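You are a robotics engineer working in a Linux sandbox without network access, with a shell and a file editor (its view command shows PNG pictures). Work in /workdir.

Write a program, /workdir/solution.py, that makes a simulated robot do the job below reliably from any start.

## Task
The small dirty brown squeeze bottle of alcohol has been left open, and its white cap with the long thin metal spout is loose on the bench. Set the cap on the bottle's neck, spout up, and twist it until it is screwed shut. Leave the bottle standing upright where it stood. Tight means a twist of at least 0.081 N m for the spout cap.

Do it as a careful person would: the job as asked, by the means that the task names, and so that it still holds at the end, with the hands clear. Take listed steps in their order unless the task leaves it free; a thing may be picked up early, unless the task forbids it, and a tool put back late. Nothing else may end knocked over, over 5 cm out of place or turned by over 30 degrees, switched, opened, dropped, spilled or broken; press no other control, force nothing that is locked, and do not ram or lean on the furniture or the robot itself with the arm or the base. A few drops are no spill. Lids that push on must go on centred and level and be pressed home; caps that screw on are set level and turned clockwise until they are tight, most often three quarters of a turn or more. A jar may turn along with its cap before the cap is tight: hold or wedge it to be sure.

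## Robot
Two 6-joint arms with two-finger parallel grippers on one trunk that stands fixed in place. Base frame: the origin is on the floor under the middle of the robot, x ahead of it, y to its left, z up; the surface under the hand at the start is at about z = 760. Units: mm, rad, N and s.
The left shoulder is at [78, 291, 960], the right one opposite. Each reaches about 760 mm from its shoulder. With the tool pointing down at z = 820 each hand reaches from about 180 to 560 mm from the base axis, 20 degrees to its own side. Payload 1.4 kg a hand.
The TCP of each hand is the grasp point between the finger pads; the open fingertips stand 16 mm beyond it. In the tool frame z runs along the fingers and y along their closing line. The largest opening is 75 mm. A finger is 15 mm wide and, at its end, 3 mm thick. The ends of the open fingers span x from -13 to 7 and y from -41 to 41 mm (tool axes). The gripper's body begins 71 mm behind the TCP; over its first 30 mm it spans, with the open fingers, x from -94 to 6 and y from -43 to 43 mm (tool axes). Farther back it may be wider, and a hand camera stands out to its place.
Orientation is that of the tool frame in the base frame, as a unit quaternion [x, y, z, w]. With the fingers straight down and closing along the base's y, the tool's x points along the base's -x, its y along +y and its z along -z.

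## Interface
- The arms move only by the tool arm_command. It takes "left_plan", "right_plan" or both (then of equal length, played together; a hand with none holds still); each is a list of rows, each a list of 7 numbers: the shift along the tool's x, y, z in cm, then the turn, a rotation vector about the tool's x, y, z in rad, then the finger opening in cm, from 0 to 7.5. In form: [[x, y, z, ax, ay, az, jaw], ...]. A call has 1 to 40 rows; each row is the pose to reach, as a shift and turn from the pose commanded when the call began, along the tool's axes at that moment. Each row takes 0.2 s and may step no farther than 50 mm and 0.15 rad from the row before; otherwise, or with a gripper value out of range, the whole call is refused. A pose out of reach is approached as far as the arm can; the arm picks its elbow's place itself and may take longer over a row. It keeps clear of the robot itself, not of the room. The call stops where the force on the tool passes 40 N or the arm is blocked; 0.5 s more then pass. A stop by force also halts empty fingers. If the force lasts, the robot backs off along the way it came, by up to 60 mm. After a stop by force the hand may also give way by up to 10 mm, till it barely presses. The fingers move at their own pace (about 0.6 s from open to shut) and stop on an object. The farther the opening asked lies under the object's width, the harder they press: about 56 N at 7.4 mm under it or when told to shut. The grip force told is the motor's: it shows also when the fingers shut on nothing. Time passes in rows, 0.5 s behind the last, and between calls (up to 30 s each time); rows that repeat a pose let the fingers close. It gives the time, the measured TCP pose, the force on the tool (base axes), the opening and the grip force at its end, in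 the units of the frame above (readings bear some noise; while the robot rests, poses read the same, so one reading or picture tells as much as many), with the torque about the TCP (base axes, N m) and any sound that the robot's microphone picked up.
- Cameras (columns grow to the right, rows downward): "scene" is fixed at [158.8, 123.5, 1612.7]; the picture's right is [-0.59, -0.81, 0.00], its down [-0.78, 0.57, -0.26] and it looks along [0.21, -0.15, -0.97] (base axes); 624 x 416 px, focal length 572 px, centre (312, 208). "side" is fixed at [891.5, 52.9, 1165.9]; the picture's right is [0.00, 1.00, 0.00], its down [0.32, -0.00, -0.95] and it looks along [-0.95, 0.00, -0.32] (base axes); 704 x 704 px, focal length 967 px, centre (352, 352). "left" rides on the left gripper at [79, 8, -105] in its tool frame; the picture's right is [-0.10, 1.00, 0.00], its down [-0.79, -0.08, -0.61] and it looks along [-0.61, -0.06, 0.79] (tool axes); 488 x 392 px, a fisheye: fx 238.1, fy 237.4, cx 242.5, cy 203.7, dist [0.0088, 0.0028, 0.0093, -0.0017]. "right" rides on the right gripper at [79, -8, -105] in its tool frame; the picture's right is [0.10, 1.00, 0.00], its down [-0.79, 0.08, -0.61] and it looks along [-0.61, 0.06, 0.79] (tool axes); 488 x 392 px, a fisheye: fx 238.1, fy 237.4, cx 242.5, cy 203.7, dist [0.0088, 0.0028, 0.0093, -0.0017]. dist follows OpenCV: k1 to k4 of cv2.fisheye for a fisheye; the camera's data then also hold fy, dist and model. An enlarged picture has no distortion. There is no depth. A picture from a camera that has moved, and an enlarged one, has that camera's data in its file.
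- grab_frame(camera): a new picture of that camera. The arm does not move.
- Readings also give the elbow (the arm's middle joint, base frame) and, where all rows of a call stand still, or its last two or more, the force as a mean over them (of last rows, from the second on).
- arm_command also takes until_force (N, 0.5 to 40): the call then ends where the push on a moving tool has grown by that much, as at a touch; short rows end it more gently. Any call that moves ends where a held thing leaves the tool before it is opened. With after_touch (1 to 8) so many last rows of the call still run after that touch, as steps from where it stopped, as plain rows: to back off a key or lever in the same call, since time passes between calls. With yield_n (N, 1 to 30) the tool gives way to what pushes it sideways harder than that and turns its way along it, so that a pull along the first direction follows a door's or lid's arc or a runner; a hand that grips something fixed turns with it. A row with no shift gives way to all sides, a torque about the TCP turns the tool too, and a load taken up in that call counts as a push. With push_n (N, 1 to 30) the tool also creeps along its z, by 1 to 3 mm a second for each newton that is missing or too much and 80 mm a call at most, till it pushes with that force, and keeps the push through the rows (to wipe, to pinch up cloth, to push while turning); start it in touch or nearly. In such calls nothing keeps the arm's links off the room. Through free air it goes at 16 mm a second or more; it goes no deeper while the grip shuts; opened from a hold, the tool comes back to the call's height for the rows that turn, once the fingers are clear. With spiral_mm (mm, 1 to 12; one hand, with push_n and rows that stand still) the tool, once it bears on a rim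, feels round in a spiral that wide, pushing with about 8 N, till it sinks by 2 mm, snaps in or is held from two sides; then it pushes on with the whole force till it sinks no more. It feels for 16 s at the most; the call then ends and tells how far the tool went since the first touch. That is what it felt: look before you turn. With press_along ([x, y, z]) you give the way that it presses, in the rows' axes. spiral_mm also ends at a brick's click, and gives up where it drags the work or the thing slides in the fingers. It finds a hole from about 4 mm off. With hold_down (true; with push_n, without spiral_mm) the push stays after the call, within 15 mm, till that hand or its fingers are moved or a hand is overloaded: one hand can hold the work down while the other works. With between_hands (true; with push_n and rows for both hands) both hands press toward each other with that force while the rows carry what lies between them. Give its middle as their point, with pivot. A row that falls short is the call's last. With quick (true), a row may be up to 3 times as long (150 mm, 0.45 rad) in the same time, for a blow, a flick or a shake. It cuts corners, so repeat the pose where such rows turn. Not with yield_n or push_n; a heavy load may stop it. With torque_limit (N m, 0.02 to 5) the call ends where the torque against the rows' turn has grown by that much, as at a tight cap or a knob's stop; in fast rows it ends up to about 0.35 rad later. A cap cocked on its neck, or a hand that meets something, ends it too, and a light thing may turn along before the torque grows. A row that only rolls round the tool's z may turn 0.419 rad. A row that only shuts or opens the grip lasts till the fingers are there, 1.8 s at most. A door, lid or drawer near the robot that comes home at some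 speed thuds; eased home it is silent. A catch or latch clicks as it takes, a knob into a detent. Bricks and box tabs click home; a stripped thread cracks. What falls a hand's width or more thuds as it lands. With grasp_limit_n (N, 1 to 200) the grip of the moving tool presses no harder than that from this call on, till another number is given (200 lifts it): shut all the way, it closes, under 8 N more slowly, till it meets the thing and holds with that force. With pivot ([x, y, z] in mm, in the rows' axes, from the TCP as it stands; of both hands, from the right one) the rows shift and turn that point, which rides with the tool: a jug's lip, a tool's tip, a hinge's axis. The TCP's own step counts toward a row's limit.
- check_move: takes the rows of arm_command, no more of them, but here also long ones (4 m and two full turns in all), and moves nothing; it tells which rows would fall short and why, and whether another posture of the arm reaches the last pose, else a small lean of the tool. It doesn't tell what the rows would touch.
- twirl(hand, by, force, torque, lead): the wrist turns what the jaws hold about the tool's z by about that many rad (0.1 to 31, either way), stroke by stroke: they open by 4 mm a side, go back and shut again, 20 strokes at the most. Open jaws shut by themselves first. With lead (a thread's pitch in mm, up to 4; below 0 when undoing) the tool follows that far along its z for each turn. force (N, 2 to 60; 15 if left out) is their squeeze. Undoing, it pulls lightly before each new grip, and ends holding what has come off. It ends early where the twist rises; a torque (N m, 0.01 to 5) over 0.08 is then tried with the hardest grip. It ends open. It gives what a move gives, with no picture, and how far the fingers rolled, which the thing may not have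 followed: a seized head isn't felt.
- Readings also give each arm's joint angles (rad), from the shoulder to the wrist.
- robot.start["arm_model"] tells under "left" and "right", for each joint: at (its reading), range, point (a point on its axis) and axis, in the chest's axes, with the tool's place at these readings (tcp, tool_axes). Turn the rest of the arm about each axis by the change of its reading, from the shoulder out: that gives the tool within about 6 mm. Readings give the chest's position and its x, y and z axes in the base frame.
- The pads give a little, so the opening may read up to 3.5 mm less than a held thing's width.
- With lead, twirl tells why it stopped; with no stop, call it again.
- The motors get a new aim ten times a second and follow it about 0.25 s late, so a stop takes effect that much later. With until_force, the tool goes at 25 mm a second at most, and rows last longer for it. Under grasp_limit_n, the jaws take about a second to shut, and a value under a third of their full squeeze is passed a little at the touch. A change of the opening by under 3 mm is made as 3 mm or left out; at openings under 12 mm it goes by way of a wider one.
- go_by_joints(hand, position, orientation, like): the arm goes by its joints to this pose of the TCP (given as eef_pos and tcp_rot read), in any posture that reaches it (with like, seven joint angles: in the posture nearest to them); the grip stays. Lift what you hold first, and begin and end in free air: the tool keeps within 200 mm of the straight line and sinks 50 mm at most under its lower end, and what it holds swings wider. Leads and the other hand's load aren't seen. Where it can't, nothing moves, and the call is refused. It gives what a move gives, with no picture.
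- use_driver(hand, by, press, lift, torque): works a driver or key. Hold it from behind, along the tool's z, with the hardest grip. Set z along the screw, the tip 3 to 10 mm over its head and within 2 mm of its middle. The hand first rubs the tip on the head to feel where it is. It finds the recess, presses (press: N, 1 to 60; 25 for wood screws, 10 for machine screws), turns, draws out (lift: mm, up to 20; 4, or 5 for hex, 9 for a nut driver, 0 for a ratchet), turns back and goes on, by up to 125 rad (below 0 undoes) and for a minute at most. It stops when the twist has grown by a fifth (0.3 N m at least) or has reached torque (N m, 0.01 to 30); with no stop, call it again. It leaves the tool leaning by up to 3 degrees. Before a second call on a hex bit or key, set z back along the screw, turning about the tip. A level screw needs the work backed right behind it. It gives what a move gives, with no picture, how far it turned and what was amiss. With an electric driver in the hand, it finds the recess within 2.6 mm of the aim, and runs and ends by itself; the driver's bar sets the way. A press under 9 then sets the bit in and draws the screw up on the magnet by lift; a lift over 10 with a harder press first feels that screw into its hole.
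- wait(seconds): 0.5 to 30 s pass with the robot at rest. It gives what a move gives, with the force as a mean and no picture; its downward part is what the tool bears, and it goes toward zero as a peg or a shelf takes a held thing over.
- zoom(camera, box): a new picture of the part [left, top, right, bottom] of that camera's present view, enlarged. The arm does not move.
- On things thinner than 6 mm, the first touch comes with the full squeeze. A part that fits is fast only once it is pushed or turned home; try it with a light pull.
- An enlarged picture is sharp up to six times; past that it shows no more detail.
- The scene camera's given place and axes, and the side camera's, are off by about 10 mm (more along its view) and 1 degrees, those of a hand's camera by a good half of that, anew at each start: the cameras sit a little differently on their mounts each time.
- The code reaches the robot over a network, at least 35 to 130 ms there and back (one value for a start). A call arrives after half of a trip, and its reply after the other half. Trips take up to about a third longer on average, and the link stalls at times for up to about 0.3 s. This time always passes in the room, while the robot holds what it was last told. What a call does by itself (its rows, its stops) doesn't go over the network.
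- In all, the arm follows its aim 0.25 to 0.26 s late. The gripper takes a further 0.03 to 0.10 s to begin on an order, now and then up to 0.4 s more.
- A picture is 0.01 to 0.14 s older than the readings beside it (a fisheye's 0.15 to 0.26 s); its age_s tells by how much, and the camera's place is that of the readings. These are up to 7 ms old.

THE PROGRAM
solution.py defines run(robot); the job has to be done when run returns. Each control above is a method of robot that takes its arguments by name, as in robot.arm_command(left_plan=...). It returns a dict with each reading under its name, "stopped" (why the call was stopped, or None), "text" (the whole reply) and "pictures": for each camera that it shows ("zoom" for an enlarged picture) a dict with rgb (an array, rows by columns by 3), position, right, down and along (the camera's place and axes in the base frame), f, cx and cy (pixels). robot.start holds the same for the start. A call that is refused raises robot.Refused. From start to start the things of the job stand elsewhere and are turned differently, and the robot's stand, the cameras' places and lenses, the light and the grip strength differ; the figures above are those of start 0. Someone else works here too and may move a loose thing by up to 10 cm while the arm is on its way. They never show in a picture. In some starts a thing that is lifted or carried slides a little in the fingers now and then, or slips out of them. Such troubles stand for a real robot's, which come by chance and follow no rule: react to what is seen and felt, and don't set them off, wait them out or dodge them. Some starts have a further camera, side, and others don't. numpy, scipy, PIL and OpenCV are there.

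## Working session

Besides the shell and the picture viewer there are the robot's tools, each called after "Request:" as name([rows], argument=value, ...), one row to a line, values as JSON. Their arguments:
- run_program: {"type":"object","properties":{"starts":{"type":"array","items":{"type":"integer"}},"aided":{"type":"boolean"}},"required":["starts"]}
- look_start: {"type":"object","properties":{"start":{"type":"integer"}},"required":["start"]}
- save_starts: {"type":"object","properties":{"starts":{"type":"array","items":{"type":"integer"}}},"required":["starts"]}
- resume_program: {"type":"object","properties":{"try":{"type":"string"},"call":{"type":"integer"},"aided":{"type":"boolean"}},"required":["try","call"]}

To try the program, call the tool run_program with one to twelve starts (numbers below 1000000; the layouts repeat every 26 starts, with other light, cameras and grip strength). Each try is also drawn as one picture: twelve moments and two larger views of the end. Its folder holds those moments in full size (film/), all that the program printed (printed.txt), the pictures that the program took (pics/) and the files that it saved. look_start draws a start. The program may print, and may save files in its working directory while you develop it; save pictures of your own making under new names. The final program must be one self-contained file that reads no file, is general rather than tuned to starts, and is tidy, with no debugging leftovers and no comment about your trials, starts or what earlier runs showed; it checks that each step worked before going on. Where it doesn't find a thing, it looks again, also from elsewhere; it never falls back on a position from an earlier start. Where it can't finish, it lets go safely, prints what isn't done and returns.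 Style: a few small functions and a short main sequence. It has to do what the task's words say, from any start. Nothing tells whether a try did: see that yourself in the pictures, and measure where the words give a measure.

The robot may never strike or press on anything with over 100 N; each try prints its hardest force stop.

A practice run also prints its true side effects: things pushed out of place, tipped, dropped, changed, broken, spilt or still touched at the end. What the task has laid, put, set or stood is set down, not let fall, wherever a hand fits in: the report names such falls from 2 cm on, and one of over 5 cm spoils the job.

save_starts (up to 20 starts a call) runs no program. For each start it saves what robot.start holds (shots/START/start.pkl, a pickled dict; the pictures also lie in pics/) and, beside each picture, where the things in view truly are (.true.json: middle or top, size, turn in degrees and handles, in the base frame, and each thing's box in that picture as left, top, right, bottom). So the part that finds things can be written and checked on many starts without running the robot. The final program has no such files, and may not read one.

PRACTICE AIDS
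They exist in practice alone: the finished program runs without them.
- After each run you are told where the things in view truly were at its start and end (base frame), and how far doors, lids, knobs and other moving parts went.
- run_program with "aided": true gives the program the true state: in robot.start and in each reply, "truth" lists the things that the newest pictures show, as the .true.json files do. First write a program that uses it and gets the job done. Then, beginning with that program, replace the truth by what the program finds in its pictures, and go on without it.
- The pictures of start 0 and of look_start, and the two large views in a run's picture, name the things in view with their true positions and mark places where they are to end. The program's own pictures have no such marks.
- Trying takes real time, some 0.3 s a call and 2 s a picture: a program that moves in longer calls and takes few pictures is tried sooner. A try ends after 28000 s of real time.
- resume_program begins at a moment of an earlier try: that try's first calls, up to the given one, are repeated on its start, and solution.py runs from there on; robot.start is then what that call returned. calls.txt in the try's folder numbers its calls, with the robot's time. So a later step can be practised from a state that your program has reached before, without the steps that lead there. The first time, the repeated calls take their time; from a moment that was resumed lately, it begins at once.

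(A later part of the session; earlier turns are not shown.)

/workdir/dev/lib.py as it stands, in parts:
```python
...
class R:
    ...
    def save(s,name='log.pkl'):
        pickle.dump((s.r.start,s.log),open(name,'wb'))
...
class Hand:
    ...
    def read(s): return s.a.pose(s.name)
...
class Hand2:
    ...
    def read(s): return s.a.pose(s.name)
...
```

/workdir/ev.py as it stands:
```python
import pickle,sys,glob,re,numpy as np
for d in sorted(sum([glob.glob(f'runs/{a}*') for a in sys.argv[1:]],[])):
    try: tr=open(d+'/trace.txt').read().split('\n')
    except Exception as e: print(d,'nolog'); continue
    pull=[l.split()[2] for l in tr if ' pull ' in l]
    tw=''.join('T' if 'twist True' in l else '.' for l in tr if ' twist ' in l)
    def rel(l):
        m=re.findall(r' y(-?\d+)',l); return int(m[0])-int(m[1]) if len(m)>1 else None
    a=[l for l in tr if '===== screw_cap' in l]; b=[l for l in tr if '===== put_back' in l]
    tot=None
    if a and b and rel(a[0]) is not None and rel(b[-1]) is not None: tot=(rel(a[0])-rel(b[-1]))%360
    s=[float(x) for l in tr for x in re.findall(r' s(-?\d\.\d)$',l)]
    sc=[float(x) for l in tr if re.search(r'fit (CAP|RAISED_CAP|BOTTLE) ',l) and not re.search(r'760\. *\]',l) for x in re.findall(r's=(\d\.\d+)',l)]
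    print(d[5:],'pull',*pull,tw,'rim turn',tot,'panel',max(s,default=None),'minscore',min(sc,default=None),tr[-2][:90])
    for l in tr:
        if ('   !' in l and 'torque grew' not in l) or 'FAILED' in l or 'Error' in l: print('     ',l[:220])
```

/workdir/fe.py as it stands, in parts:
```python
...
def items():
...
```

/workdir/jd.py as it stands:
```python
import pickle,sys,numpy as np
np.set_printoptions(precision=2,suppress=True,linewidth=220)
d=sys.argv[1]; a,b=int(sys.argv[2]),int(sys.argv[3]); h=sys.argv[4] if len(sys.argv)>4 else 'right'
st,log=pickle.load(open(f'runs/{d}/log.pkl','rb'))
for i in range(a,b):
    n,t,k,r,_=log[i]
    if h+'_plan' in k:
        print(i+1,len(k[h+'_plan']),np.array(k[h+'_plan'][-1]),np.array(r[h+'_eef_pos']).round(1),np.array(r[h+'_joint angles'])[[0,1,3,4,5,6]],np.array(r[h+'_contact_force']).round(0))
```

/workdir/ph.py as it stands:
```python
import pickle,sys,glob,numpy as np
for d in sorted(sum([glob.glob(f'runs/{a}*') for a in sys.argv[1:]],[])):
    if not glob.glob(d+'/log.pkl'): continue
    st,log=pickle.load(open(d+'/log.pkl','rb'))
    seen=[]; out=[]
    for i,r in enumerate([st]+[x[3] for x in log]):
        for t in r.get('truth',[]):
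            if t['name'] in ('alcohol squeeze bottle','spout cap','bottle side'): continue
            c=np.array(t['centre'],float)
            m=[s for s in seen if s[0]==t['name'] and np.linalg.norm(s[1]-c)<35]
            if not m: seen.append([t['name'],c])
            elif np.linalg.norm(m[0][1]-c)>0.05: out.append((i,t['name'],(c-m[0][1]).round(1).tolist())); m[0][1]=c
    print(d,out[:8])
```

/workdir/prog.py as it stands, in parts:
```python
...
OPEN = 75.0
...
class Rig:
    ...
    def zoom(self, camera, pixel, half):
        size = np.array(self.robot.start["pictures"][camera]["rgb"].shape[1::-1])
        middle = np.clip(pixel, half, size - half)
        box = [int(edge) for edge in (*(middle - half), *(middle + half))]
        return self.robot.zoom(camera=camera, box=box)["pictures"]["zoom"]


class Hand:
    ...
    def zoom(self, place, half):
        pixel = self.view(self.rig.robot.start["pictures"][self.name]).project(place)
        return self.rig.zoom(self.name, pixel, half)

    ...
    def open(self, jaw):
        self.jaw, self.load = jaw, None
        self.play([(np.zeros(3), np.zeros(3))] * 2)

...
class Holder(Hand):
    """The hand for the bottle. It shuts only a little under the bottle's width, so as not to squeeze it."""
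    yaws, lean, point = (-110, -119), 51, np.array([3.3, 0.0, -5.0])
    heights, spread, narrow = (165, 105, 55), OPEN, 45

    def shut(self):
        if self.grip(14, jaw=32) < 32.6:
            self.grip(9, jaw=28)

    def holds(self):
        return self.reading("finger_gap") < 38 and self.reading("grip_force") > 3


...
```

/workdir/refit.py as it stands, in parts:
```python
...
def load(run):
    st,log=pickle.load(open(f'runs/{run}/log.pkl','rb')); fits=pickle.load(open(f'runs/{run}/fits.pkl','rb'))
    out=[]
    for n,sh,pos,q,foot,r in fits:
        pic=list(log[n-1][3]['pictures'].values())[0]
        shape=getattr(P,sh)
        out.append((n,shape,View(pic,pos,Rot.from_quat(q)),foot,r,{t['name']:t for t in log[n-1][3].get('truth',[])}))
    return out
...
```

```bash
cd /workdir && sed -i "s/<35\]/<20]/" ph.py && cat prog.py dev/wrap.py > solution.py; cat > clear.py <<'E'
import pickle,sys,glob,re,numpy as np
from scipy.spatial.transform import Rotation as Rot
np.set_printoptions(precision=0,suppress=True,linewidth=200)
C=np.array([(-94,y,z) for y in(-43,43) for z in(-71,-101)],float)
for d in sorted(sum([glob.glob(f'runs/{a}*') for a in sys.argv[1:]],[])):
    if not glob.glob(d+'/log.pkl'): continue
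    st,log=pickle.load(open(d+'/log.pkl','rb')); tr=open(d+'/trace.txt').read()
    L={int(i):(np.array(a.split(),float),np.array(b.split(),float)) for i,a,b in re.findall(r'\[(\d+)\] look r True dp \[(.*?)\] dq \[(.*?)\]',tr)}
    S=[(int(i),n) for i,n in re.findall(r'\[(\d+)\] ===== (\w+)',tr)]
    cur=None; out={}
    for i,x in enumerate(log):
        cur=L.get(i+1,cur)
        if cur is None or 'right_eef_pos' not in x[3]: continue
        r=x[3]; R=Rot.from_rotvec(np.radians(cur[1]))*Rot.from_quat(r['right_tcp_rot']); p=np.array(r['right_eef_pos'])+cur[0]
        z=(p+R.apply(C))[:,2].min()-760
        st_=[n for k,n in S if k<=i][-1]
        out[st_]=min(out.get(st_,999),z)
    print(d[5:].ljust(18),' '.join(f'{k}:{v:.0f}' for k,v in out.items() if v<60))
E
python3 clear.py 062 059; python3 ph.py 062 059 058 | grep -v '\[\]'
```

```text
059_start1049      take_bottle:23 bring_bottle:23 steady_bottle:19 seat_cap:21 screw_cap:21 snug_cap:18 take_anew:14 put_back:16
059_start24        take_bottle:16 bring_bottle:15 steady_bottle:14 seat_cap:13 screw_cap:12 snug_cap:10 take_anew:9 put_back:11
059_start38        take_bottle:19 bring_bottle:17 steady_bottle:21 seat_cap:20 screw_cap:18 snug_cap:17 take_anew:15 put_back:17
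059_start46        take_bottle:23 bring_bottle:22 steady_bottle:17 seat_cap:21 screw_cap:20 snug_cap:17 take_anew:14 put_back:20
059_start49        take_bottle:24 bring_bottle:22 steady_bottle:22 seat_cap:21 screw_cap:19 snug_cap:19 take_anew:16 put_back:16
059_start60        take_bottle:26 bring_bottle:19 steady_bottle:26 seat_cap:25 screw_cap:24 snug_cap:23 take_anew:21 put_back:25
059_start61        take_bottle:21 bring_bottle:16 steady_bottle:15 seat_cap:21 screw_cap:19 snug_cap:14 take_anew:11 put_back:20
059_start63        take_bottle:21 bring_bottle:17 steady_bottle:18 seat_cap:22 screw_cap:22 snug_cap:18 take_anew:16 put_back:17
059_start7         take_bottle:21 bring_bottle:14 steady_bottle:21 seat_cap:21 screw_cap:20 snug_cap:19 take_anew:17 put_back:14
059_start9         take_bottle:21 bring_bottle:20 steady_bottle:20 seat_cap:19 screw_cap:18 snug_cap:19 take_anew:9 put_back:21
059_start92        take_bottle:19 bring_bottle:17 steady_bottle:16 seat_cap:15 screw_cap:14 snug_cap:14 take_anew:9 put_back:19
059_start99        take_bottle:20 bring_bottle:18 steady_bottle:19 seat_cap:18 screw_cap:16 snug_cap:15 take_anew:13 put_back:14
062_start2083      take_bottle:19 bring_bottle:10 steady_bottle:18 seat_cap:17 screw_cap:15 snug_cap:16 take_anew:9 put_back:22
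062_start2084      take_bottle:12 bring_bottle:15 steady_bottle:15 seat_cap:13 screw_cap:12 snug_cap:11 take_anew:7 put_back:9
062_start30        take_bottle:20 bring_bottle:18 steady_bottle:18 seat_cap:17 screw_cap:14 snug_cap:14 take_anew:11 put_back:20
062_start39        take_bottle:22 bring_bottle:19 steady_bottle:23 seat_cap:22 screw_cap:21 snug_cap:19 take_anew:18 put_back:20
062_start555019    take_bottle:19 bring_bottle:13 steady_bottle:23 seat_cap:23 screw_cap:21 snug_cap:21 take_anew:17 put_back:12
062_start81        take_bottle:15 bring_bottle:13 steady_bottle:12 seat_cap:11 screw_cap:9 snug_cap:7 take_anew:7 put_back:16
runs/059_start1049 [(305, 'customer phone', [1.0, 0.0, 0.0])]
runs/062_start30 [(290, 'customer phone', [1.0, 0.0, 0.0])]
```

Request:
run_program(starts=[2096], aided=true)

```text
start 2096: the program ran to its end; ended at 433 s after 307 calls; force stops 0; side effects: none; picture: runs/064_start2096/film.png
truly, at the start (base frame, mm): alcohol squeeze bottle middle [445.0, -69.0, 802.0], turned 167.0 degrees; spout cap middle [360.0, -40.0, 782.0], turned 90.0 degrees; bottle side middle [431.0, -66.0, 797.0], slid to -0.0 (shut 0.0, open 5.0); flat screwdriver middle [547.0, 48.0, 822.0], turned 90.0 degrees; three-wing screwdriver middle [547.0, 72.0, 822.0], turned 90.0 degrees; star screwdriver middle [547.0, 24.0, 822.0], turned 90.0 degrees; screwdriver rack middle [545.0, 35.0, 794.0], turned 90.0 degrees; customer phone middle [582.0, -158.0, 764.0], turned 88.0 degrees; customer phone middle [585.0, -245.0, 764.0], turned 92.0 degrees; bottle cap middle [610.0, 165.0, 872.0], turned 30.0 degrees; replacement battery middle [585.0, -70.0, 762.0], turned 93.0 degrees; bit case lid middle [582.0, -365.0, 780.0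], turned to -0.0 degrees (shut 0.0, open 110.0); alcohol refill bottle middle [610.0, 165.0, 817.0], turned 30.0 degrees; bit case middle [580.0, -365.0, 769.0], turned 90.0 degrees; bottle cap middle [640.0, 245.0, 892.0], turned 30.0 degrees
truly, at the end (base frame, mm): alcohol squeeze bottle middle [445.0, -70.0, 802.0], turned 137.0 degrees; soldering iron middle [555.0, 333.0, 798.0], turned 90.0 degrees; spout cap middle [445.0, -70.0, 867.0], turned 145.0 degrees; iron rest middle [555.0, 360.0, 781.0], turned 90.0 degrees; bottle side middle [434.0, -60.0, 797.0], slid to -0.0 (shut 0.0, open 5.0); bit case lid middle [582.0, -365.0, 780.0], turned to -0.0 degrees (shut 0.0, open 110.0); bit case middle [580.0, -365.0, 769.0], turned 90.0 degrees; solder reel middle [560.0, -470.0, 774.0], turned 110.0 degrees; customer phone middle [585.0, -245.0, 764.0], turned 92.0 degrees; bottle cap middle [640.0, 245.0, 892.0], turned 30.0 degrees; bottle cap middle [610.0, 165.0, 872.0], turned 30.0 degrees; soldering dial middle [647.0, 451.0, 844.0], turned to 0.0 degrees (shut 0.0, open 180.0); distilled water bottle middle [640.0, 245.0, 827.0], turned 30.0 degrees; customer phone middle [582.0, -158.0, 764.0], turned 88.0 degrees; three-wing screwdriver middle [547.0, 72.0, 822.0], turned 90.0 degrees; alcohol refill bottle middle [610.0, 165.0, 817.0], turned 30.0 degrees
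truly, parts that move: bottle side slides from 0 (shut) to 5 (open) mm: -0 at the start, -0 to 2.2 on the way, -0 at the end; bit case lid turns from 0 (shut) to 110 (open) degrees: -0 at the start, -0 to -0 on the way, -0 at the end; soldering dial turns from 0 (shut) to 180 (open) degrees: 0 at the start, 0 to 0 on the way, 0 at the end
Done: the cap is screwed tight and the bottle stands where it stood.
```

```bash
cd /workdir && cp prog.py solution.py; python3 clear.py 064; python3 - <<'E'
import pickle,numpy as np,itertools
for d in ('062_start30','059_start1049','062_start2084','064_start2096'):
    st,log=pickle.load(open(f'runs/{d}/log.pkl','rb'))
    rows=[]
    for i,r in enumerate([st]+[x[3] for x in log]):
        P=sorted([tuple(t['centre'][:2])+(t['yaw'],) for t in r.get('truth',[]) if t['name']=='customer phone' and t['yaw']<90])
        if P: rows.append((i,P[0]))
    print(d,[(k,[g[0] for g in list(G)][::1000]) for k,G in itertools.groupby(rows,key=lambda x:x[1])], [i for i,_ in rows][-12:], len(log))
E
grep -A12 "===== put_back" runs/062_start30/trace.txt | cut -c1-170
```

```text
064_start2096      take_bottle:18 bring_bottle:15 steady_bottle:14 seat_cap:17 screw_cap:16 snug_cap:14 take_anew:12 put_back:13
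062_start30 [((632.0, -108.0, 88.0), [4]), ((633.0, -108.0, 88.0), [290])] [281, 282, 283, 284, 285, 286, 287, 288, 289, 290, 291, 292] 294
059_start1049 [((582.0, -158.0, 88.0), [0]), ((583.0, -158.0, 88.0), [305])] [297, 298, 299, 300, 301, 302, 303, 304, 305, 306, 307, 308] 308
062_start2084 [((632.0, -108.0, 88.0), [0])] [281, 282, 283, 284, 285, 286, 287, 288, 289, 290, 291, 292] 294
064_start2096 [((582.0, -158.0, 88.0), [0])] [296, 297, 298, 299, 300, 301, 302, 303, 304, 305, 306, 307] 307
[272] ===== put_back | cap 401,85,844 y159 t0 bot 401,85,760 y-6 t0 s1.3
[278] carry r n=6 e=[0.7 0.  1.4] | cap 521,-34,861 y138 t1 bot 522,-33,776 y-27 t1 s1.4
[279] look r True dp [-6.8  8.   2.6] dq [-0.6 -2.2 -0.4]
[288] lower r n=9 e=[ 0.9  0.4 -0.2] F=[1.5 0.1 1.8] | cap 520,-34,845 y138 t1 bot 521,-34,760 y-27 t1 s1.4
[294] fit CAPPED_BOTTLE [ 615.9 -399.9  760. ] d=[  5.9 -19.9   0. ] s=0.47 | cap 519,-32,844 y145 t0 bot 519,-32,760 y-21 t0 s-0.0
[294] fit CAPPED_BOTTLE [ 297.9 -335.9  760. ] d=[-10.6  17.1   0. ] s=0.29 | cap 519,-32,844 y145 t0 bot 519,-32,760 y-21 t0 s-0.0
[294] fit CAPPED_BOTTLE [ 289.6 -274.5  760. ] d=[-11.4  12.5   0. ] s=0.38 | cap 519,-32,844 y145 t0 bot 519,-32,760 y-21 t0 s-0.0
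[294] fit CAPPED_BOTTLE [287.9 -22.7 760. ] d=[-17.6  10.8   0. ] s=0.37 | cap 519,-32,844 y145 t0 bot 519,-32,760 y-21 t0 s-0.0
[294] fit CAPPED_BOTTLE [519.2 -23.6 760. ] d=[-2.3  0.9  0. ] s=0.61 | cap 519,-32,844 y145 t0 bot 519,-32,760 y-21 t0 s-0.0
[294] fit CAPPED_BOTTLE [608.7 -17.4 760. ] d=[9.2 2.6 0. ] s=0.35 | cap 519,-32,844 y145 t0 bot 519,-32,760 y-21 t0 s-0.0
[294] fit CAPPED_BOTTLE [607.5   2.5 760. ] d=[11. -6.  0.] s=0.27 | cap 519,-32,844 y145 t0 bot 519,-32,760 y-21 t0 s-0.0
[294] fit CAPPED_BOTTLE [300.3  24.3 760. ] d=[-12.7  11.3   0. ] s=0.33 | cap 519,-32,844 y145 t0 bot 519,-32,760 y-21 t0 s-0.0
[294] fit CAPPED_BOTTLE [586.6  58.3 760. ] d=[18.6  3.3  0. ] s=0.52 | cap 519,-32,844 y145 t0 bot 519,-32,760 y-21 t0 s-0.0
```

```bash
cd /workdir && python3 - <<'E'
import pickle,numpy as np
for d in ('062_start30','059_start1049','062_start2084','064_start2096'):
    st,log=pickle.load(open(f'runs/{d}/log.pkl','rb')); print(d,list(st['pictures']))
E
python3 jd.py 062_start30 279 293;  python3 jd.py 059_start1049 296 307; grep -E "look r|fit (CAPPED_)?BOTTLE" runs/062_start30/trace.txt | sed -n '1,200p' | grep -B1 -A1 "look" | cut -c1-110 | head -30
```

```text
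062_start30 ['scene', 'right', 'left', 'side']
059_start1049 ['scene', 'right', 'left', 'side']
062_start2084 ['scene', 'right', 'left', 'side']
064_start2096 ['scene', 'right', 'left', 'side']
280 1 [-0.18 -0.19  0.09  0.    0.    0.    3.2 ] [526.  -33.7 817.7] [0.22 1.12 1.16 0.72 0.68 1.8 ] [1. 0. 0.]
281 1 [-0.14  0.05  0.15  0.    0.    0.    3.2 ] [525.6 -33.5 815.4] [0.23 1.13 1.15 0.72 0.68 1.8 ] [-6.  0.  0.]
282 1 [-0.15  0.09  0.14  0.    0.    0.    3.2 ] [525.3 -33.5 813.1] [0.23 1.14 1.15 0.72 0.68 1.8 ] [-6. -0.  1.]
283 1 [-0.14  0.13  0.14  0.    0.    0.    3.2 ] [526.8 -33.2 811.2] [0.23 1.15 1.14 0.72 0.68 1.8 ] [-7. -0.  1.]
284 1 [-0.15  0.01  0.13  0.    0.    0.    3.2 ] [527.4 -33.4 808.7] [0.22 1.15 1.13 0.72 0.68 1.8 ] [-6.  0.  1.]
285 1 [-0.14 -0.02  0.14  0.    0.    0.    3.2 ] [528.  -32.8 808.3] [0.23 1.15 1.13 0.71 0.68 1.8 ] [-2. -0.  1.]
286 1 [-0.17 -0.08  0.11  0.    0.    0.    3.2 ] [528.6 -32.7 808.1] [0.23 1.15 1.13 0.7  0.68 1.8 ] [-0. -0.  2.]
287 1 [-0.17 -0.15  0.1   0.    0.    0.    3.2 ] [527.3 -32.7 805.8] [0.23 1.15 1.15 0.69 0.68 1.8 ] [1. 0. 2.]
288 1 [-0.18 -0.07  0.1   0.    0.    0.    3.2 ] [527.3 -32.9 805.6] [0.23 1.15 1.15 0.69 0.68 1.8 ] [2. 0. 2.]
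289 1 [ 0.13  0.04 -0.08  0.    0.    0.    3.2 ] [527.2 -32.6 805.8] [0.23 1.15 1.15 0.69 0.68 1.8 ] [2. 0. 1.]
290 2 [0.  0.  0.  0.  0.  0.  7.5] [526.8 -32.7 806.8] [0.23 1.15 1.15 0.7  0.67 1.8 ] [-3. -1.  2.]
291 9 [ 9.79 -0.01 -7.89  0.    0.    0.    7.5 ] [528.7 -35.5 917.2] [0.22 1.   0.99 1.05 0.67 1.79] [-4. -1. -2.]
292 2 [ 1.19 -0.04 -0.97  0.    0.    0.    7.5 ] [529.9 -35.6 931.1] [0.22 0.99 0.94 1.1  0.67 1.79] [ 1. -0. -2.]
293 14 [-18.28 -29.02 -22.8   -0.06  -0.89   0.05   7.5 ] [ 270.4 -348.7  949.9] [-0.42 -0.14  2.08  1.22  1.56  1.14] [ 5. -1.  1.]
297 1 [-0.16 -0.07  0.12  0.    0.    0.    3.2 ] [ 446.3 -100.5  812.8] [0.11 0.84 1.76 0.48 0.68 1.65] [2. 1. 1.]
298 1 [-0.13 -0.08  0.15  0.    0.    0.    3.2 ] [ 444.8 -100.4  811.2] [0.11 0.84 1.77 0.47 0.68 1.65] [-0. -0.  1.]
299 1 [-0.15  0.03  0.14  0.    0.    0.    3.2 ] [ 444.6 -100.1  809.2] [0.11 0.84 1.77 0.47 0.68 1.65] [-1.  0.  1.]
300 1 [-0.16  0.04  0.12  0.    0.    0.    3.2 ] [ 443.8 -100.6  806. ] [0.11 0.85 1.77 0.46 0.68 1.65] [-1. -0.  1.]
301 1 [-0.14  0.12  0.14  0.    0.    0.    3.2 ] [ 443.8 -100.1  805.8] [0.11 0.86 1.77 0.46 0.68 1.65] [-3.  0.  2.]
302 1 [-0.17  0.12  0.12  0.    0.    0.    3.2 ] [445.2 -99.  805.6] [0.11 0.86 1.76 0.46 0.67 1.65] [-5. -0.  3.]
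303 1 [-0.23  0.01  0.03  0.    0.    0.    3.2 ] [445.6 -99.4 805.6] [0.11 0.87 1.76 0.46 0.66 1.65] [-4. -0.  2.]
304 3 [ 0.88  0.16 -0.61  0.    0.    0.    3.2 ] [444.8 -99.4 806.6] [0.11 0.87 1.76 0.48 0.66 1.65] [-1.  0. -1.]
305 2 [0.  0.  0.  0.  0.  0.  7.5] [445.7 -98.9 807.9] [0.11 0.87 1.75 0.48 0.66 1.65] [ 1.  0. -0.]
306 9 [ 9.91  0.02 -7.85  0.    0.    0.    7.5 ] [448.2 -99.9 929. ] [0.1  0.61 1.64 0.86 0.66 1.65] [-3.  1. -2.]
307 10 [ -8.63 -21.3  -17.99  -0.04  -0.9    0.07   7.5 ] [ 251.7 -305.6  982.2] [-0.27 -0.29  2.06  1.37  1.56  1.33] [4. 1. 2.]
[10] look r True dp [-5.9 16.2 -0.3] dq [ 1.3 -4.1 -1.8]
[31] fit BOTTLE [ 294.8 -326.6  760. ] d=[-10.7  14.4   0. ] s=0.30 | cap 390,168,775 y109 t1 bot 519,-34,760 
--
[31] fit BOTTLE [282.1 224.3 760. ] d=[ 0.6 -7.7  0. ] s=0.29 | cap 390,168,775 y109 t1 bot 519,-34,760 y1 t0 
[33] look r True dp [-4.8  5.5  1.2] dq [-0.9 -2.5 -0.7]
[34] fit BOTTLE [520.5 -27.9 763.7] d=[ 0.5 -1.8  3.7] s=0.50 | cap 390,168,775 y109 t1 bot 519,-34,760 y1 t0 
[34] fit BOTTLE [520.5 -28.  763.7] d=[ 0.5 -1.8  3.7] s=0.50 | cap 390,168,775 y109 t1 bot 519,-34,760 y1 t0 
[36] look r True dp [-6.2  7.   3.1] dq [-0.6 -2.3 -0.5]
[37] fit BOTTLE [520.  -27.  763.9] d=[-0.5  1.   0.2] s=0.56 | cap 390,168,775 y109 t1 bot 519,-34,760 y1 t0 
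[37] fit BOTTLE [520.  -27.  763.9] d=[-0.5  1.   0.2] s=0.56 | cap 390,168,775 y109 t1 bot 519,-34,760 y1 t0 
[48] look r True dp [-6.4  7.1  2. ] dq [-0.6 -2.1 -0.5]
[49] fit BOTTLE [519.9 -27.  762.2] d=[-0.1 -0.  -1.7] s=0.51 | cap 389,168,775 y110 t1 bot 519,-34,760 y1 t0 
[49] fit BOTTLE [519.9 -27.  762.2] d=[-0.1 -0.  -1.7] s=0.51 | cap 389,168,775 y110 t1 bot 519,-34,760 y1 t0 
[62] look r True dp [-7.7  6.7 -2. ] dq [-0.5 -2.3 -0.7]
[76] look r True dp [-8.   6.5 -1.7] dq [-0.4 -2.1 -0.5]
[77] fit BOTTLE [396.5  78.1 762.2] d=[-2.6  1.9  0. ] s=0.52 | cap 389,169,776 y110 t1 bot 398,73,760 y22 t0 
[77] fit BOTTLE [396.5  78.1 762.2] d=[-2.6  1.9  0. ] s=0.52 | cap 389,169,776 y110 t1 bot 398,73,760 y22 t0 
[86] look r True dp [-7.5  6.4 -1.9] dq [-0.4 -2.3 -0.7]
[87] fit BOTTLE [396.8  78.5 762.5] d=[-1.  -0.4  0.6] s=0.51 | cap 389,169,776 y110 t1 bot 398,73,760 y22 t1 
[87] fit BOTTLE [396.8  78.5 762.5] d=[-1.  -0.4  0.6] s=0.51 | cap 389,169,776 y110 t1 bot 398,73,760 y22 t1 
[217] look r True dp [-8.7  6.6 -1.7] dq [-0.4 -2.1 -0.5]
[223] look r True dp [-9.8  7.3 -1.6] dq [-0.4 -2.2 -0.4]
[224] fit CAPPED_BOTTLE [398.   86.  760.8] d=[-2.9  0.9 -1.5] s=0.46 | cap 399,80,844 y157 t0 bot 399,80,760 
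[224] fit CAPPED_BOTTLE [398.   86.  760.8] d=[-2.9  0.9 -1.5] s=0.46 | cap 399,80,844 y157 t0 bot 399,80,760 
[234] look r True dp [-8.6  6.6 -1.8] dq [-0.4 -2.2 -0.5]
[235] fit CAPPED_BOTTLE [398.5  86.1 760.3] d=[-1.8  0.2 -0.2] s=0.43 | cap 400,80,844 y156 t1 bot 400,80,760 
[235] fit CAPPED_BOTTLE [398.4  86.1 760.3] d=[-1.8  0.2 -0.2] s=0.44 | cap 400,80,844 y156 t1 bot 400,80,760 
[260] look r True dp [-8.2  6.6 -1.8] dq [-0.4 -2.2 -0.6]
[266] look r True dp [-8.7  6.9 -1.6] dq [-0.3 -2.2 -0.6]
[267] fit CAPPED_BOTTLE [398.6  90.2 760.5] d=[-2.4  2.7 -0.2] s=0.45 | cap 400,85,844 y160 t0 bot 400,85,760 
```

```bash
cd /workdir && cat > solution.py <<'E'
import numpy as np
from PIL import Image
def run(robot):
    def shot(n):
        p=robot.grab_frame(camera='side')['pictures']['side']
        d=np.array([545,-120,790.])-p['position']
        u=p['cx']+p['f']*(d@p['right'])/(d@p['along']); v=p['cy']+p['f']*(d@p['down'])/(d@p['along'])
        print(u,v,p['position'])
        Image.fromarray(p['rgb']).save(f'full{n}.png')
        H,W=p['rgb'].shape[:2]
        u=np.clip(u,130,W-130); v=np.clip(v,130,H-130)
        z=robot.zoom(camera='side',box=[int(u-130),int(v-130),int(u+130),int(v+130)])['pictures']['zoom']
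        return z['rgb']
    a=shot(0)
    robot.arm_command(right_plan=[[0,0,0,0,0,0,7.5]]*2)
    b=shot(1)
    Image.fromarray(np.hstack([a,b])).save('both.png')
E
```

```text
(no output)
```

Request:
resume_program(try="062_start30", call=289, aided=true)

```text
start 30: the program ran to its end; ended at 385 s after 5 calls; force stops 0; side effects: gold phone is still touched; picture: runs/065_start30/film.png
truly, at the start (base frame, mm): alcohol squeeze bottle middle [519.0, -34.0, 802.0], turned 1.0 degrees; spout cap middle [410.0, 10.0, 782.0], turned 90.0 degrees; bottle side middle [533.0, -34.0, 797.0], slid to -0.0 (shut 0.0, open 5.0); star screwdriver middle [597.0, 74.0, 822.0], turned 90.0 degrees; flat screwdriver middle [597.0, 98.0, 822.0], turned 90.0 degrees; three-wing screwdriver middle [597.0, 122.0, 822.0], turned 90.0 degrees; screwdriver rack middle [595.0, 85.0, 794.0], turned 90.0 degrees
truly, at the end (base frame, mm): alcohol squeeze bottle middle [519.0, -32.0, 802.0], turned -20.0 degrees; bottle side middle [532.0, -37.0, 797.0], slid to -0.0 (shut 0.0, open 5.0); spout cap middle [519.0, -32.0, 867.0], turned 145.0 degrees; replacement battery middle [635.0, -20.0, 762.0], turned 93.0 degrees; star screwdriver middle [597.0, 74.0, 822.0], turned 90.0 degrees; screwdriver rack middle [595.0, 85.0, 794.0], turned 90.0 degrees; customer phone middle [633.0, -108.0, 764.0], turned 88.0 degrees; flat screwdriver middle [597.0, 98.0, 822.0], turned 90.0 degrees; three-wing screwdriver middle [597.0, 122.0, 822.0], turned 90.0 degrees; customer phone middle [635.0, -195.0, 764.0], turned 92.0 degrees; opening pick middle [716.0, 13.0, 761.0], turned -160.0 degrees; opening pick middle [721.0, -21.0, 761.0], turned 130.0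 degrees; parts tray middle [690.0, 105.0, 767.0], turned 90.0 degrees; steel dish middle [745.0, -95.0, 771.0], turned 90.0 degrees; nylon spudger middle [758.0, 41.0, 762.0], turned 93.0 degrees; cross screwdriver middle [780.0, 26.0, 766.0], turned 2.0 degrees
truly, parts that move: bottle side slides from 0 (shut) to 5 (open) mm: -0 at the start, -0 to 2.1 on the way, -0 at the end; bit case lid turns from 0 (shut) to 110 (open) degrees: -0 at the start, -0 to -0 on the way, -0 at the end
80.676752718474 612.0039571582788 [ 872.4  348.6 1212. ]
80.676752718474 612.0039571582788 [ 872.4  348.6 1212. ]
```

```bash
cd /workdir && cp prog.py solution.py; ls runs/065_start30
```

```text
both.png
calls.txt
film
film.png
full0.png
full1.png
pics
printed.txt
solution.py
```

View /workdir/runs/065_start30/both.png

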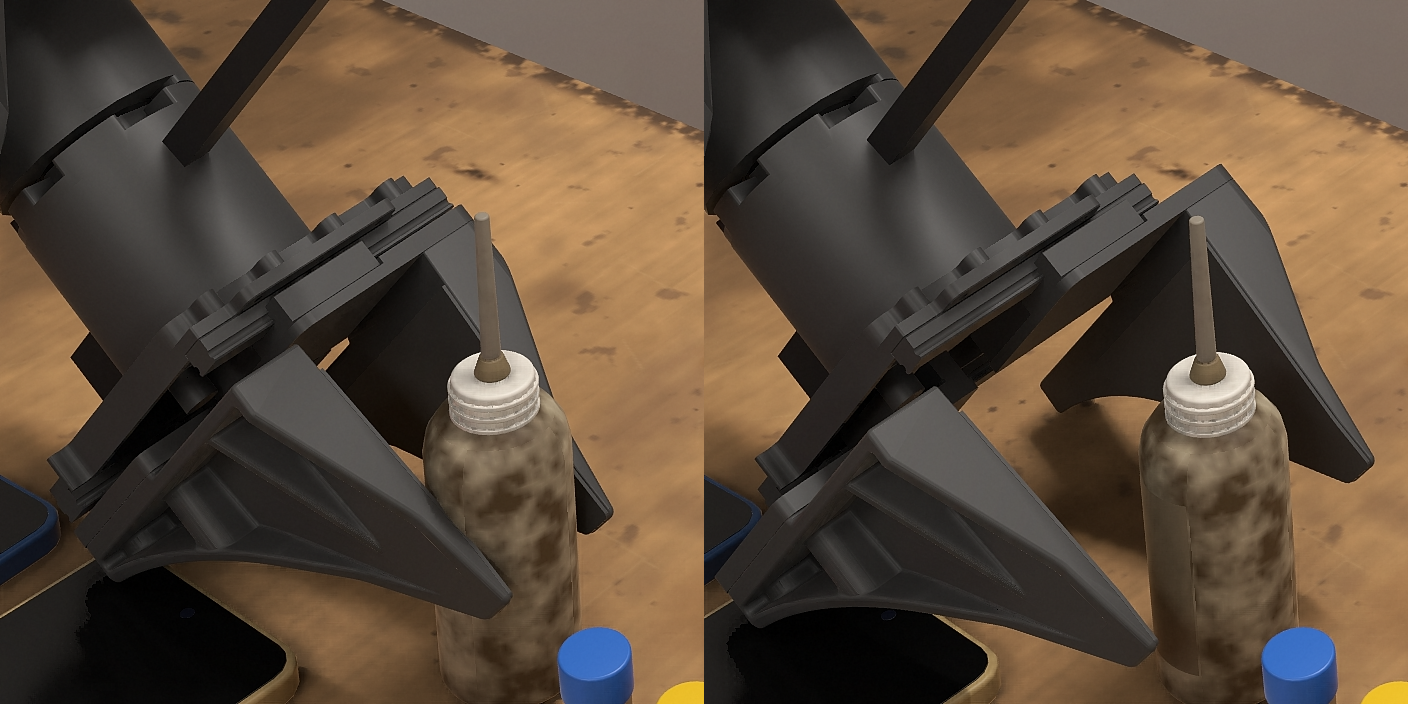

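```bash
cd /workdir && python3 ev.py 064 | cut -c1-150; python3 - <<'E'
import pickle,numpy as np,cv2,re
ims=[]
for d in ('064_start2096','062_start81','062_start555019','062_start39'):
    st,log=pickle.load(open(f'runs/{d}/log.pkl','rb')); tr=open(f'runs/{d}/trace.txt').read()
    a=int(re.findall(r'\[(\d+)\] ===== screw_cap',tr)[0])
    Z=[i for i,x in enumerate(log) if x[0]=='zoom' and x[2]['camera']=='left' and i>a]
    G=[i for i,x in enumerate(log) if x[0]=='grab_frame' and x[2]['camera']=='left' and i<a]
    row=[cv2.resize(log[i][3]['pictures']['zoom']['rgb'],(300,300)) for i in (Z[0],Z[4],Z[-1])]
    g=log[G[-1]][3]['pictures']['left']['rgb']; row.append(cv2.resize(g,(373,300)))
    ims.append(np.hstack(row))
cv2.imwrite('v/lv.png',np.vstack(ims)[...,::-1])
E
```

```text
064_start2096 pull True .........TT..T..T rim turn 243 panel 2.2 minscore 0.37 [307] end | cap 445,-70,844 y145 t0 bot 445,-70,760 y137 t0 s-0.0 real 
```

View /workdir/v/lv.png

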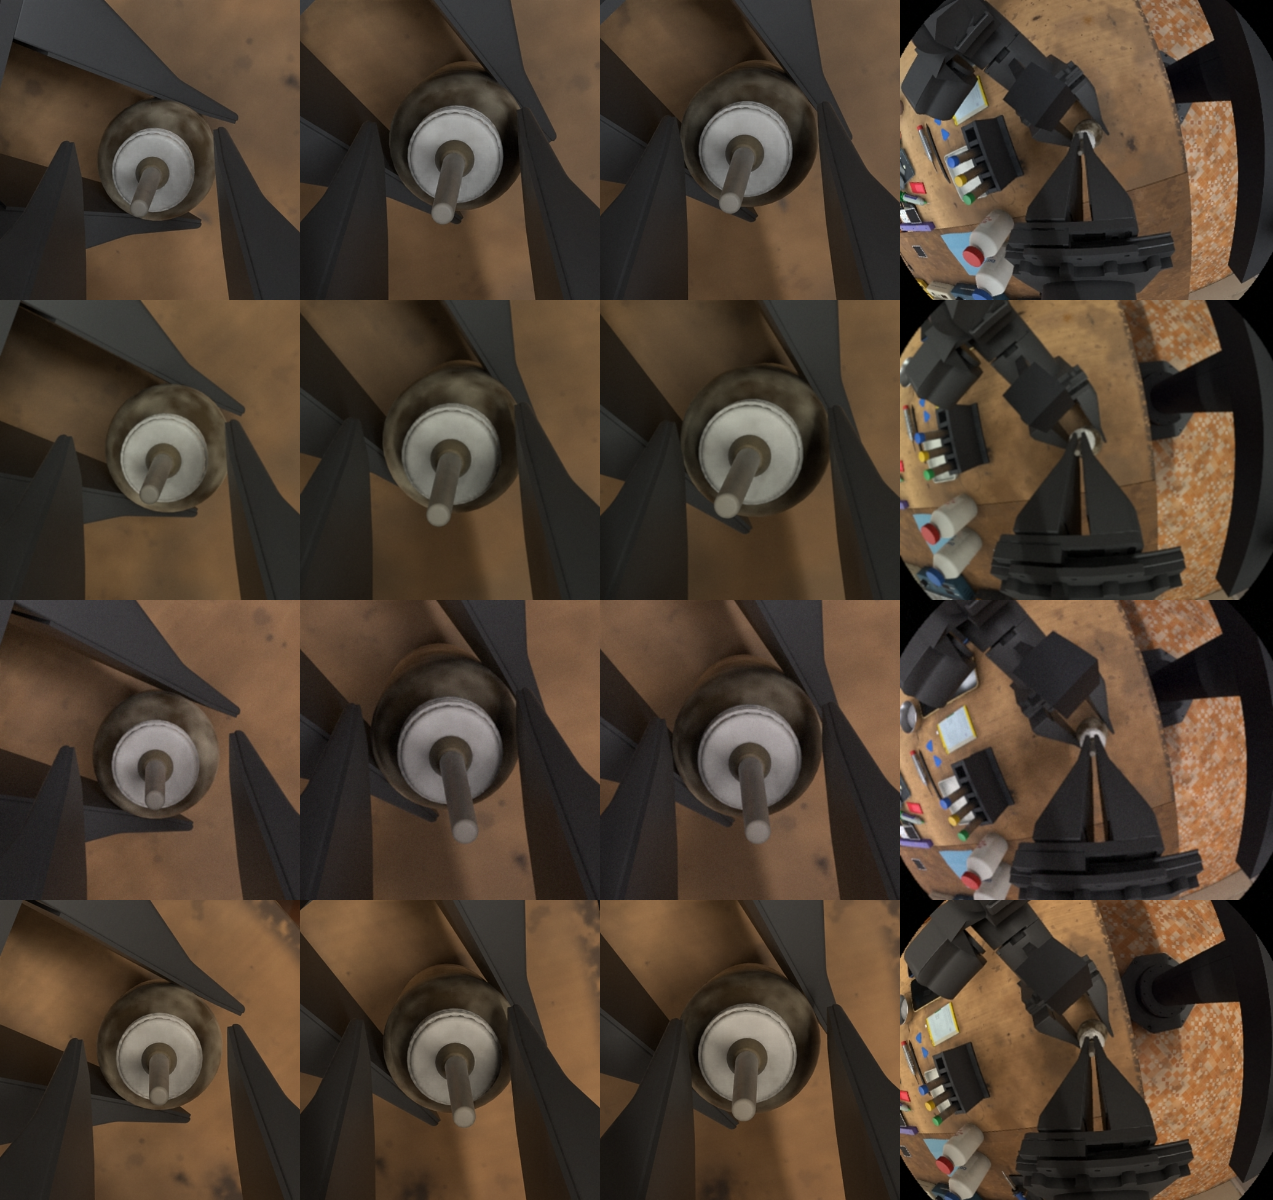

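```bash
cd /workdir && cat ev.py | head -30; grep -n -E "s=0\.(3[0-9]|4[0-2])" runs/064_start2096/trace.txt | grep -v "760\. \] d" | cut -c1-170; grep -B6 -A6 "s=0.37" runs/064_start2096/trace.txt | cut -c1-170 | tail -40
```

```text
import pickle,sys,glob,re,numpy as np
for d in sorted(sum([glob.glob(f'runs/{a}*') for a in sys.argv[1:]],[])):
    try: tr=open(d+'/trace.txt').read().split('\n')
    except Exception as e: print(d,'nolog'); continue
    pull=[l.split()[2] for l in tr if ' pull ' in l]
    tw=''.join('T' if 'twist True' in l else '.' for l in tr if ' twist ' in l)
    def rel(l):
        m=re.findall(r' y(-?\d+)',l); return int(m[0])-int(m[1]) if len(m)>1 else None
    a=[l for l in tr if '===== screw_cap' in l]; b=[l for l in tr if '===== put_back' in l]
    tot=None
    if a and b and rel(a[0]) is not None and rel(b[-1]) is not None: tot=(rel(a[0])-rel(b[-1]))%360
    s=[float(x) for l in tr for x in re.findall(r' s(-?\d\.\d)$',l)]
    sc=[float(x) for l in tr if re.search(r'fit (CAP|RAISED_CAP|BOTTLE) ',l) and not re.search(r'760\. *\]',l) for x in re.findall(r's=(\d\.\d+)',l)]
    print(d[5:],'pull',*pull,tw,'rim turn',tot,'panel',max(s,default=None),'minscore',min(sc,default=None),tr[-2][:90])
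    for l in tr:
        if ('   !' in l and 'torque grew' not in l) or 'FAILED' in l or 'Error' in l: print('     ',l[:220])
78:[100] fit RAISED_CAP [375.2  45.1 852.6] d=[ 3.1 -3.9 -3.2] s=0.37 | cap 392,48,858 y102 t1 bot 394,50,760 y-176 t1 s1.7
[36] fit BOTTLE [ 275.3 -306.9  760. ] d=[-6.2 16.1  0. ] s=0.35 | cap 384,155,776 y115 t2 bot 445,-69,760 y167 t0 s-0.0
[36] fit BOTTLE [ 278.3 -297.1  760. ] d=[ -0.2 -17.6   0. ] s=0.44 | cap 384,155,776 y115 t2 bot 445,-69,760 y167 t0 s-0.0
[36] fit BOTTLE [423.4 -68.9 760. ] d=[-3.6 -0.9  0. ] s=0.52 | cap 384,155,776 y115 t2 bot 445,-69,760 y167 t0 s-0.0
[36] fit BOTTLE [513.2  -4.6 760. ] d=[ 3.8 19.9  0. ] s=0.62 | cap 384,155,776 y115 t2 bot 445,-69,760 y167 t0 s-0.0
[36] fit BOTTLE [626.6 -11.4 760. ] d=[18.1  2.6  0. ] s=0.35 | cap 384,155,776 y115 t2 bot 445,-69,760 y167 t0 s-0.0
[36] fit BOTTLE [496.4  68.7 760. ] d=[19.9  6.2  0. ] s=0.37 | cap 384,155,776 y115 t2 bot 445,-69,760 y167 t0 s-0.0
[36] fit BOTTLE [302.1  67.3 760. ] d=[-6.4 -8.7  0. ] s=0.24 | cap 384,155,776 y115 t2 bot 445,-69,760 y167 t0 s-0.0
[36] fit BOTTLE [521.7  72.2 760. ] d=[ -8.8 -12.8   0. ] s=0.44 | cap 384,155,776 y115 t2 bot 445,-69,760 y167 t0 s-0.0
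[36] fit BOTTLE [343.8 128.6 760. ] d=[-12.7 -13.4   0. ] s=0.38 | cap 384,155,776 y115 t2 bot 445,-69,760 y167 t0 s-0.0
[36] find bottle [423.4 -68.9 760. ]
[38] look r True dp [-14.6  -6.9  -5.5] dq [ 0.3  4.  -0.1]
[39] fit BOTTLE [423.1 -69.8 758. ] d=[-0.3 -1.  -2. ] s=0.48 | cap 384,155,776 y115 t2 bot 445,-69,760 y167 t0 s-0.0
--
[84] carry l n=4 e=[ 1.9  1.  -1.7] | cap 396,52,876 y103 t1 bot 394,50,760 y-176 t1 s1.6
[86] look l True dp [-20.9  -0.5   1.4] dq [-1.7 -1.5  1.6]
[89] lower l n=3 e=[-0.5 -0.5  2. ] F=[ 3.6 -1.2  0.1] | cap 391,48,869 y102 t1 bot 394,50,760 y-176 t1 s1.7
[90] fit RAISED_CAP [370.2  47.8 866.7] d=[-1.1 -0.7  0.8] s=0.48 | cap 391,48,869 y102 t1 bot 394,50,760 y-176 t1 s1.7
[90] fit RAISED_CAP [370.2  47.8 866.7] d=[-1.1 -0.7  0.8] s=0.48 | cap 391,48,869 y102 t1 bot 394,50,760 y-176 t1 s1.7
[99] lower l n=9 e=[0.1 0.1 2. ] F=[-0.7 -1.4  1.3] | cap 392,48,858 y102 t1 bot 394,50,760 y-176 t1 s1.7
[100] fit RAISED_CAP [375.2  45.1 852.6] d=[ 3.1 -3.9 -3.2] s=0.37 | cap 392,48,858 y102 t1 bot 394,50,760 y-176 t1 s1.7
[100] fit RAISED_CAP [370.7  47.6 855.6] d=[-1.4 -1.5 -0.2] s=0.50 | cap 392,48,858 y102 t1 bot 394,50,760 y-176 t1 s1.7
[109] lower l n=9 e=[ 0.2  0.1 -1.5] F=[-0.9 -0.2  4.1] | cap 393,50,847 y102 t1 bot 394,50,760 y-176 t1 s1.7
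[110] twist False tip [ 0.4  0.6 17.7] Tz 0.13 | cap 394,50,847 y77 t1 bot 395,50,760 y-176 t1 s1.7
[121] pull True 0.4/-0.1 0.4/-0.1 0.6/-0.1 0.9/-0.1 1.5/0.2 2.0/0.7 3.6/2.2 3.1/2.2 3.1/2.1 1.2/0.4 0.7/0.0 | cap 395,50,847 y76 t1 bot 396,50,760 y-176 t1 s1.7
[121] ===== screw_cap | cap 395,50,847 y76 t1 bot 396,50,760 y-176 t1 s1.7
[123] fit RAISED_CAP [374.1  51.3 848.2] d=[2.6 2.5 2.4] s=0.72 | cap 395,50,847 y76 t1 bot 396,50,760 y-176 t1 s1.7
--
[307] fit CAPPED_BOTTLE [ 339.3 -393.9  760. ] d=[  6.8 -13.9   0. ] s=0.26 | cap 445,-70,844 y145 t0 bot 445,-70,760 y137 t0 s-0.0
[307] fit CAPPED_BOTTLE [ 244.  -280.5  760. ] d=[-6.  5.  0.] s=0.32 | cap 445,-70,844 y145 t0 bot 445,-70,760 y137 t0 s-0.0
[307] fit CAPPED_BOTTLE [ 276.  -302.6  760. ] d=[ -4.  -17.1   0. ] s=0.53 | cap 445,-70,844 y145 t0 bot 445,-70,760 y137 t0 s-0.0
[307] fit CAPPED_BOTTLE [ 648. -154.  760.] d=[-1.   8.5  0. ] s=0.51 | cap 445,-70,844 y145 t0 bot 445,-70,760 y137 t0 s-0.0
[307] fit CAPPED_BOTTLE [ 634.  -137.6  760. ] d=[ 4.5 -3.6  0. ] s=0.38 | cap 445,-70,844 y145 t0 bot 445,-70,760 y137 t0 s-0.0
[307] fit CAPPED_BOTTLE [532.8 -85.4 760. ] d=[15.8  3.6  0. ] s=0.29 | cap 445,-70,844 y145 t0 bot 445,-70,760 y137 t0 s-0.0
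[307] fit CAPPED_BOTTLE [554.3 -84.1 760. ] d=[-4.7  4.9  0. ] s=0.37 | cap 445,-70,844 y145 t0 bot 445,-70,760 y137 t0 s-0.0
[307] fit CAPPED_BOTTLE [628.6 -62.7 760. ] d=[12.6 11.3  0. ] s=0.34 | cap 445,-70,844 y145 t0 bot 445,-70,760 y137 t0 s-0.0
[307] fit CAPPED_BOTTLE [422.2 -70.5 760. ] d=[-4.8 -1.   0. ] s=0.57 | cap 445,-70,844 y145 t0 bot 445,-70,760 y137 t0 s-0.0
[307] fit CAPPED_BOTTLE [531.1 -58.2 760. ] d=[15.6  0.8  0. ] s=0.28 | cap 445,-70,844 y145 t0 bot 445,-70,760 y137 t0 s-0.0
[307] fit CAPPED_BOTTLE [547.2 -59.4 760. ] d=[-7.3 -4.9  0. ] s=0.33 | cap 445,-70,844 y145 t0 bot 445,-70,760 y137 t0 s-0.0
[307] fit CAPPED_BOTTLE [622.4 -48.  760. ] d=[ 13.9 -10.    0. ] s=0.34 | cap 445,-70,844 y145 t0 bot 445,-70,760 y137 t0 s-0.0
[307] fit CAPPED_BOTTLE [594.   20.7 760. ] d=[14.  18.2  0. ] s=0.38 | cap 445,-70,844 y145 t0 bot 445,-70,760 y137 t0 s-0.0
```

```bash
cd /workdir && python3 - <<'E'
s=open('prog.py').read()
def rep(a,b):
    global s
    assert s.count(a)==1,(a,s.count(a)); s=s.replace(a,b)
rep('(-110, -119), 51, np.array([3.3, 0.0, -5.0])','(-110, -119), 49, np.array([3.3, 0.0, -3.0])')
rep('(165, 105, 55), OPEN, 45','(165, 105, 56), OPEN, 45')
open('prog.py','w').write(s)
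E
sed -i 's/^C=.*/C=np.array([(-90,y,-55) for y in(-45,45)],float)/' clear.py; python3 clear.py 062 064; cat prog.py dev/wrap.py > solution.py
```

```text
062_start2083      take_bottle:12 bring_bottle:4 steady_bottle:12 seat_cap:10 screw_cap:9 snug_cap:10 take_anew:3 put_back:15
062_start2084      take_bottle:5 bring_bottle:8 steady_bottle:8 seat_cap:6 screw_cap:5 snug_cap:5 take_anew:1 put_back:3
062_start30        take_bottle:13 bring_bottle:11 steady_bottle:11 seat_cap:10 screw_cap:7 snug_cap:7 take_anew:5 put_back:13
062_start39        take_bottle:15 bring_bottle:12 steady_bottle:16 seat_cap:16 screw_cap:14 snug_cap:13 take_anew:12 put_back:13
062_start555019    take_bottle:12 bring_bottle:6 steady_bottle:16 seat_cap:16 screw_cap:14 snug_cap:14 take_anew:10 put_back:5
062_start81        take_bottle:8 bring_bottle:6 steady_bottle:6 seat_cap:5 screw_cap:2 snug_cap:1 take_anew:0 put_back:9
064_start2096      take_bottle:11 bring_bottle:8 steady_bottle:7 seat_cap:11 screw_cap:9 snug_cap:7 take_anew:5 put_back:6
```

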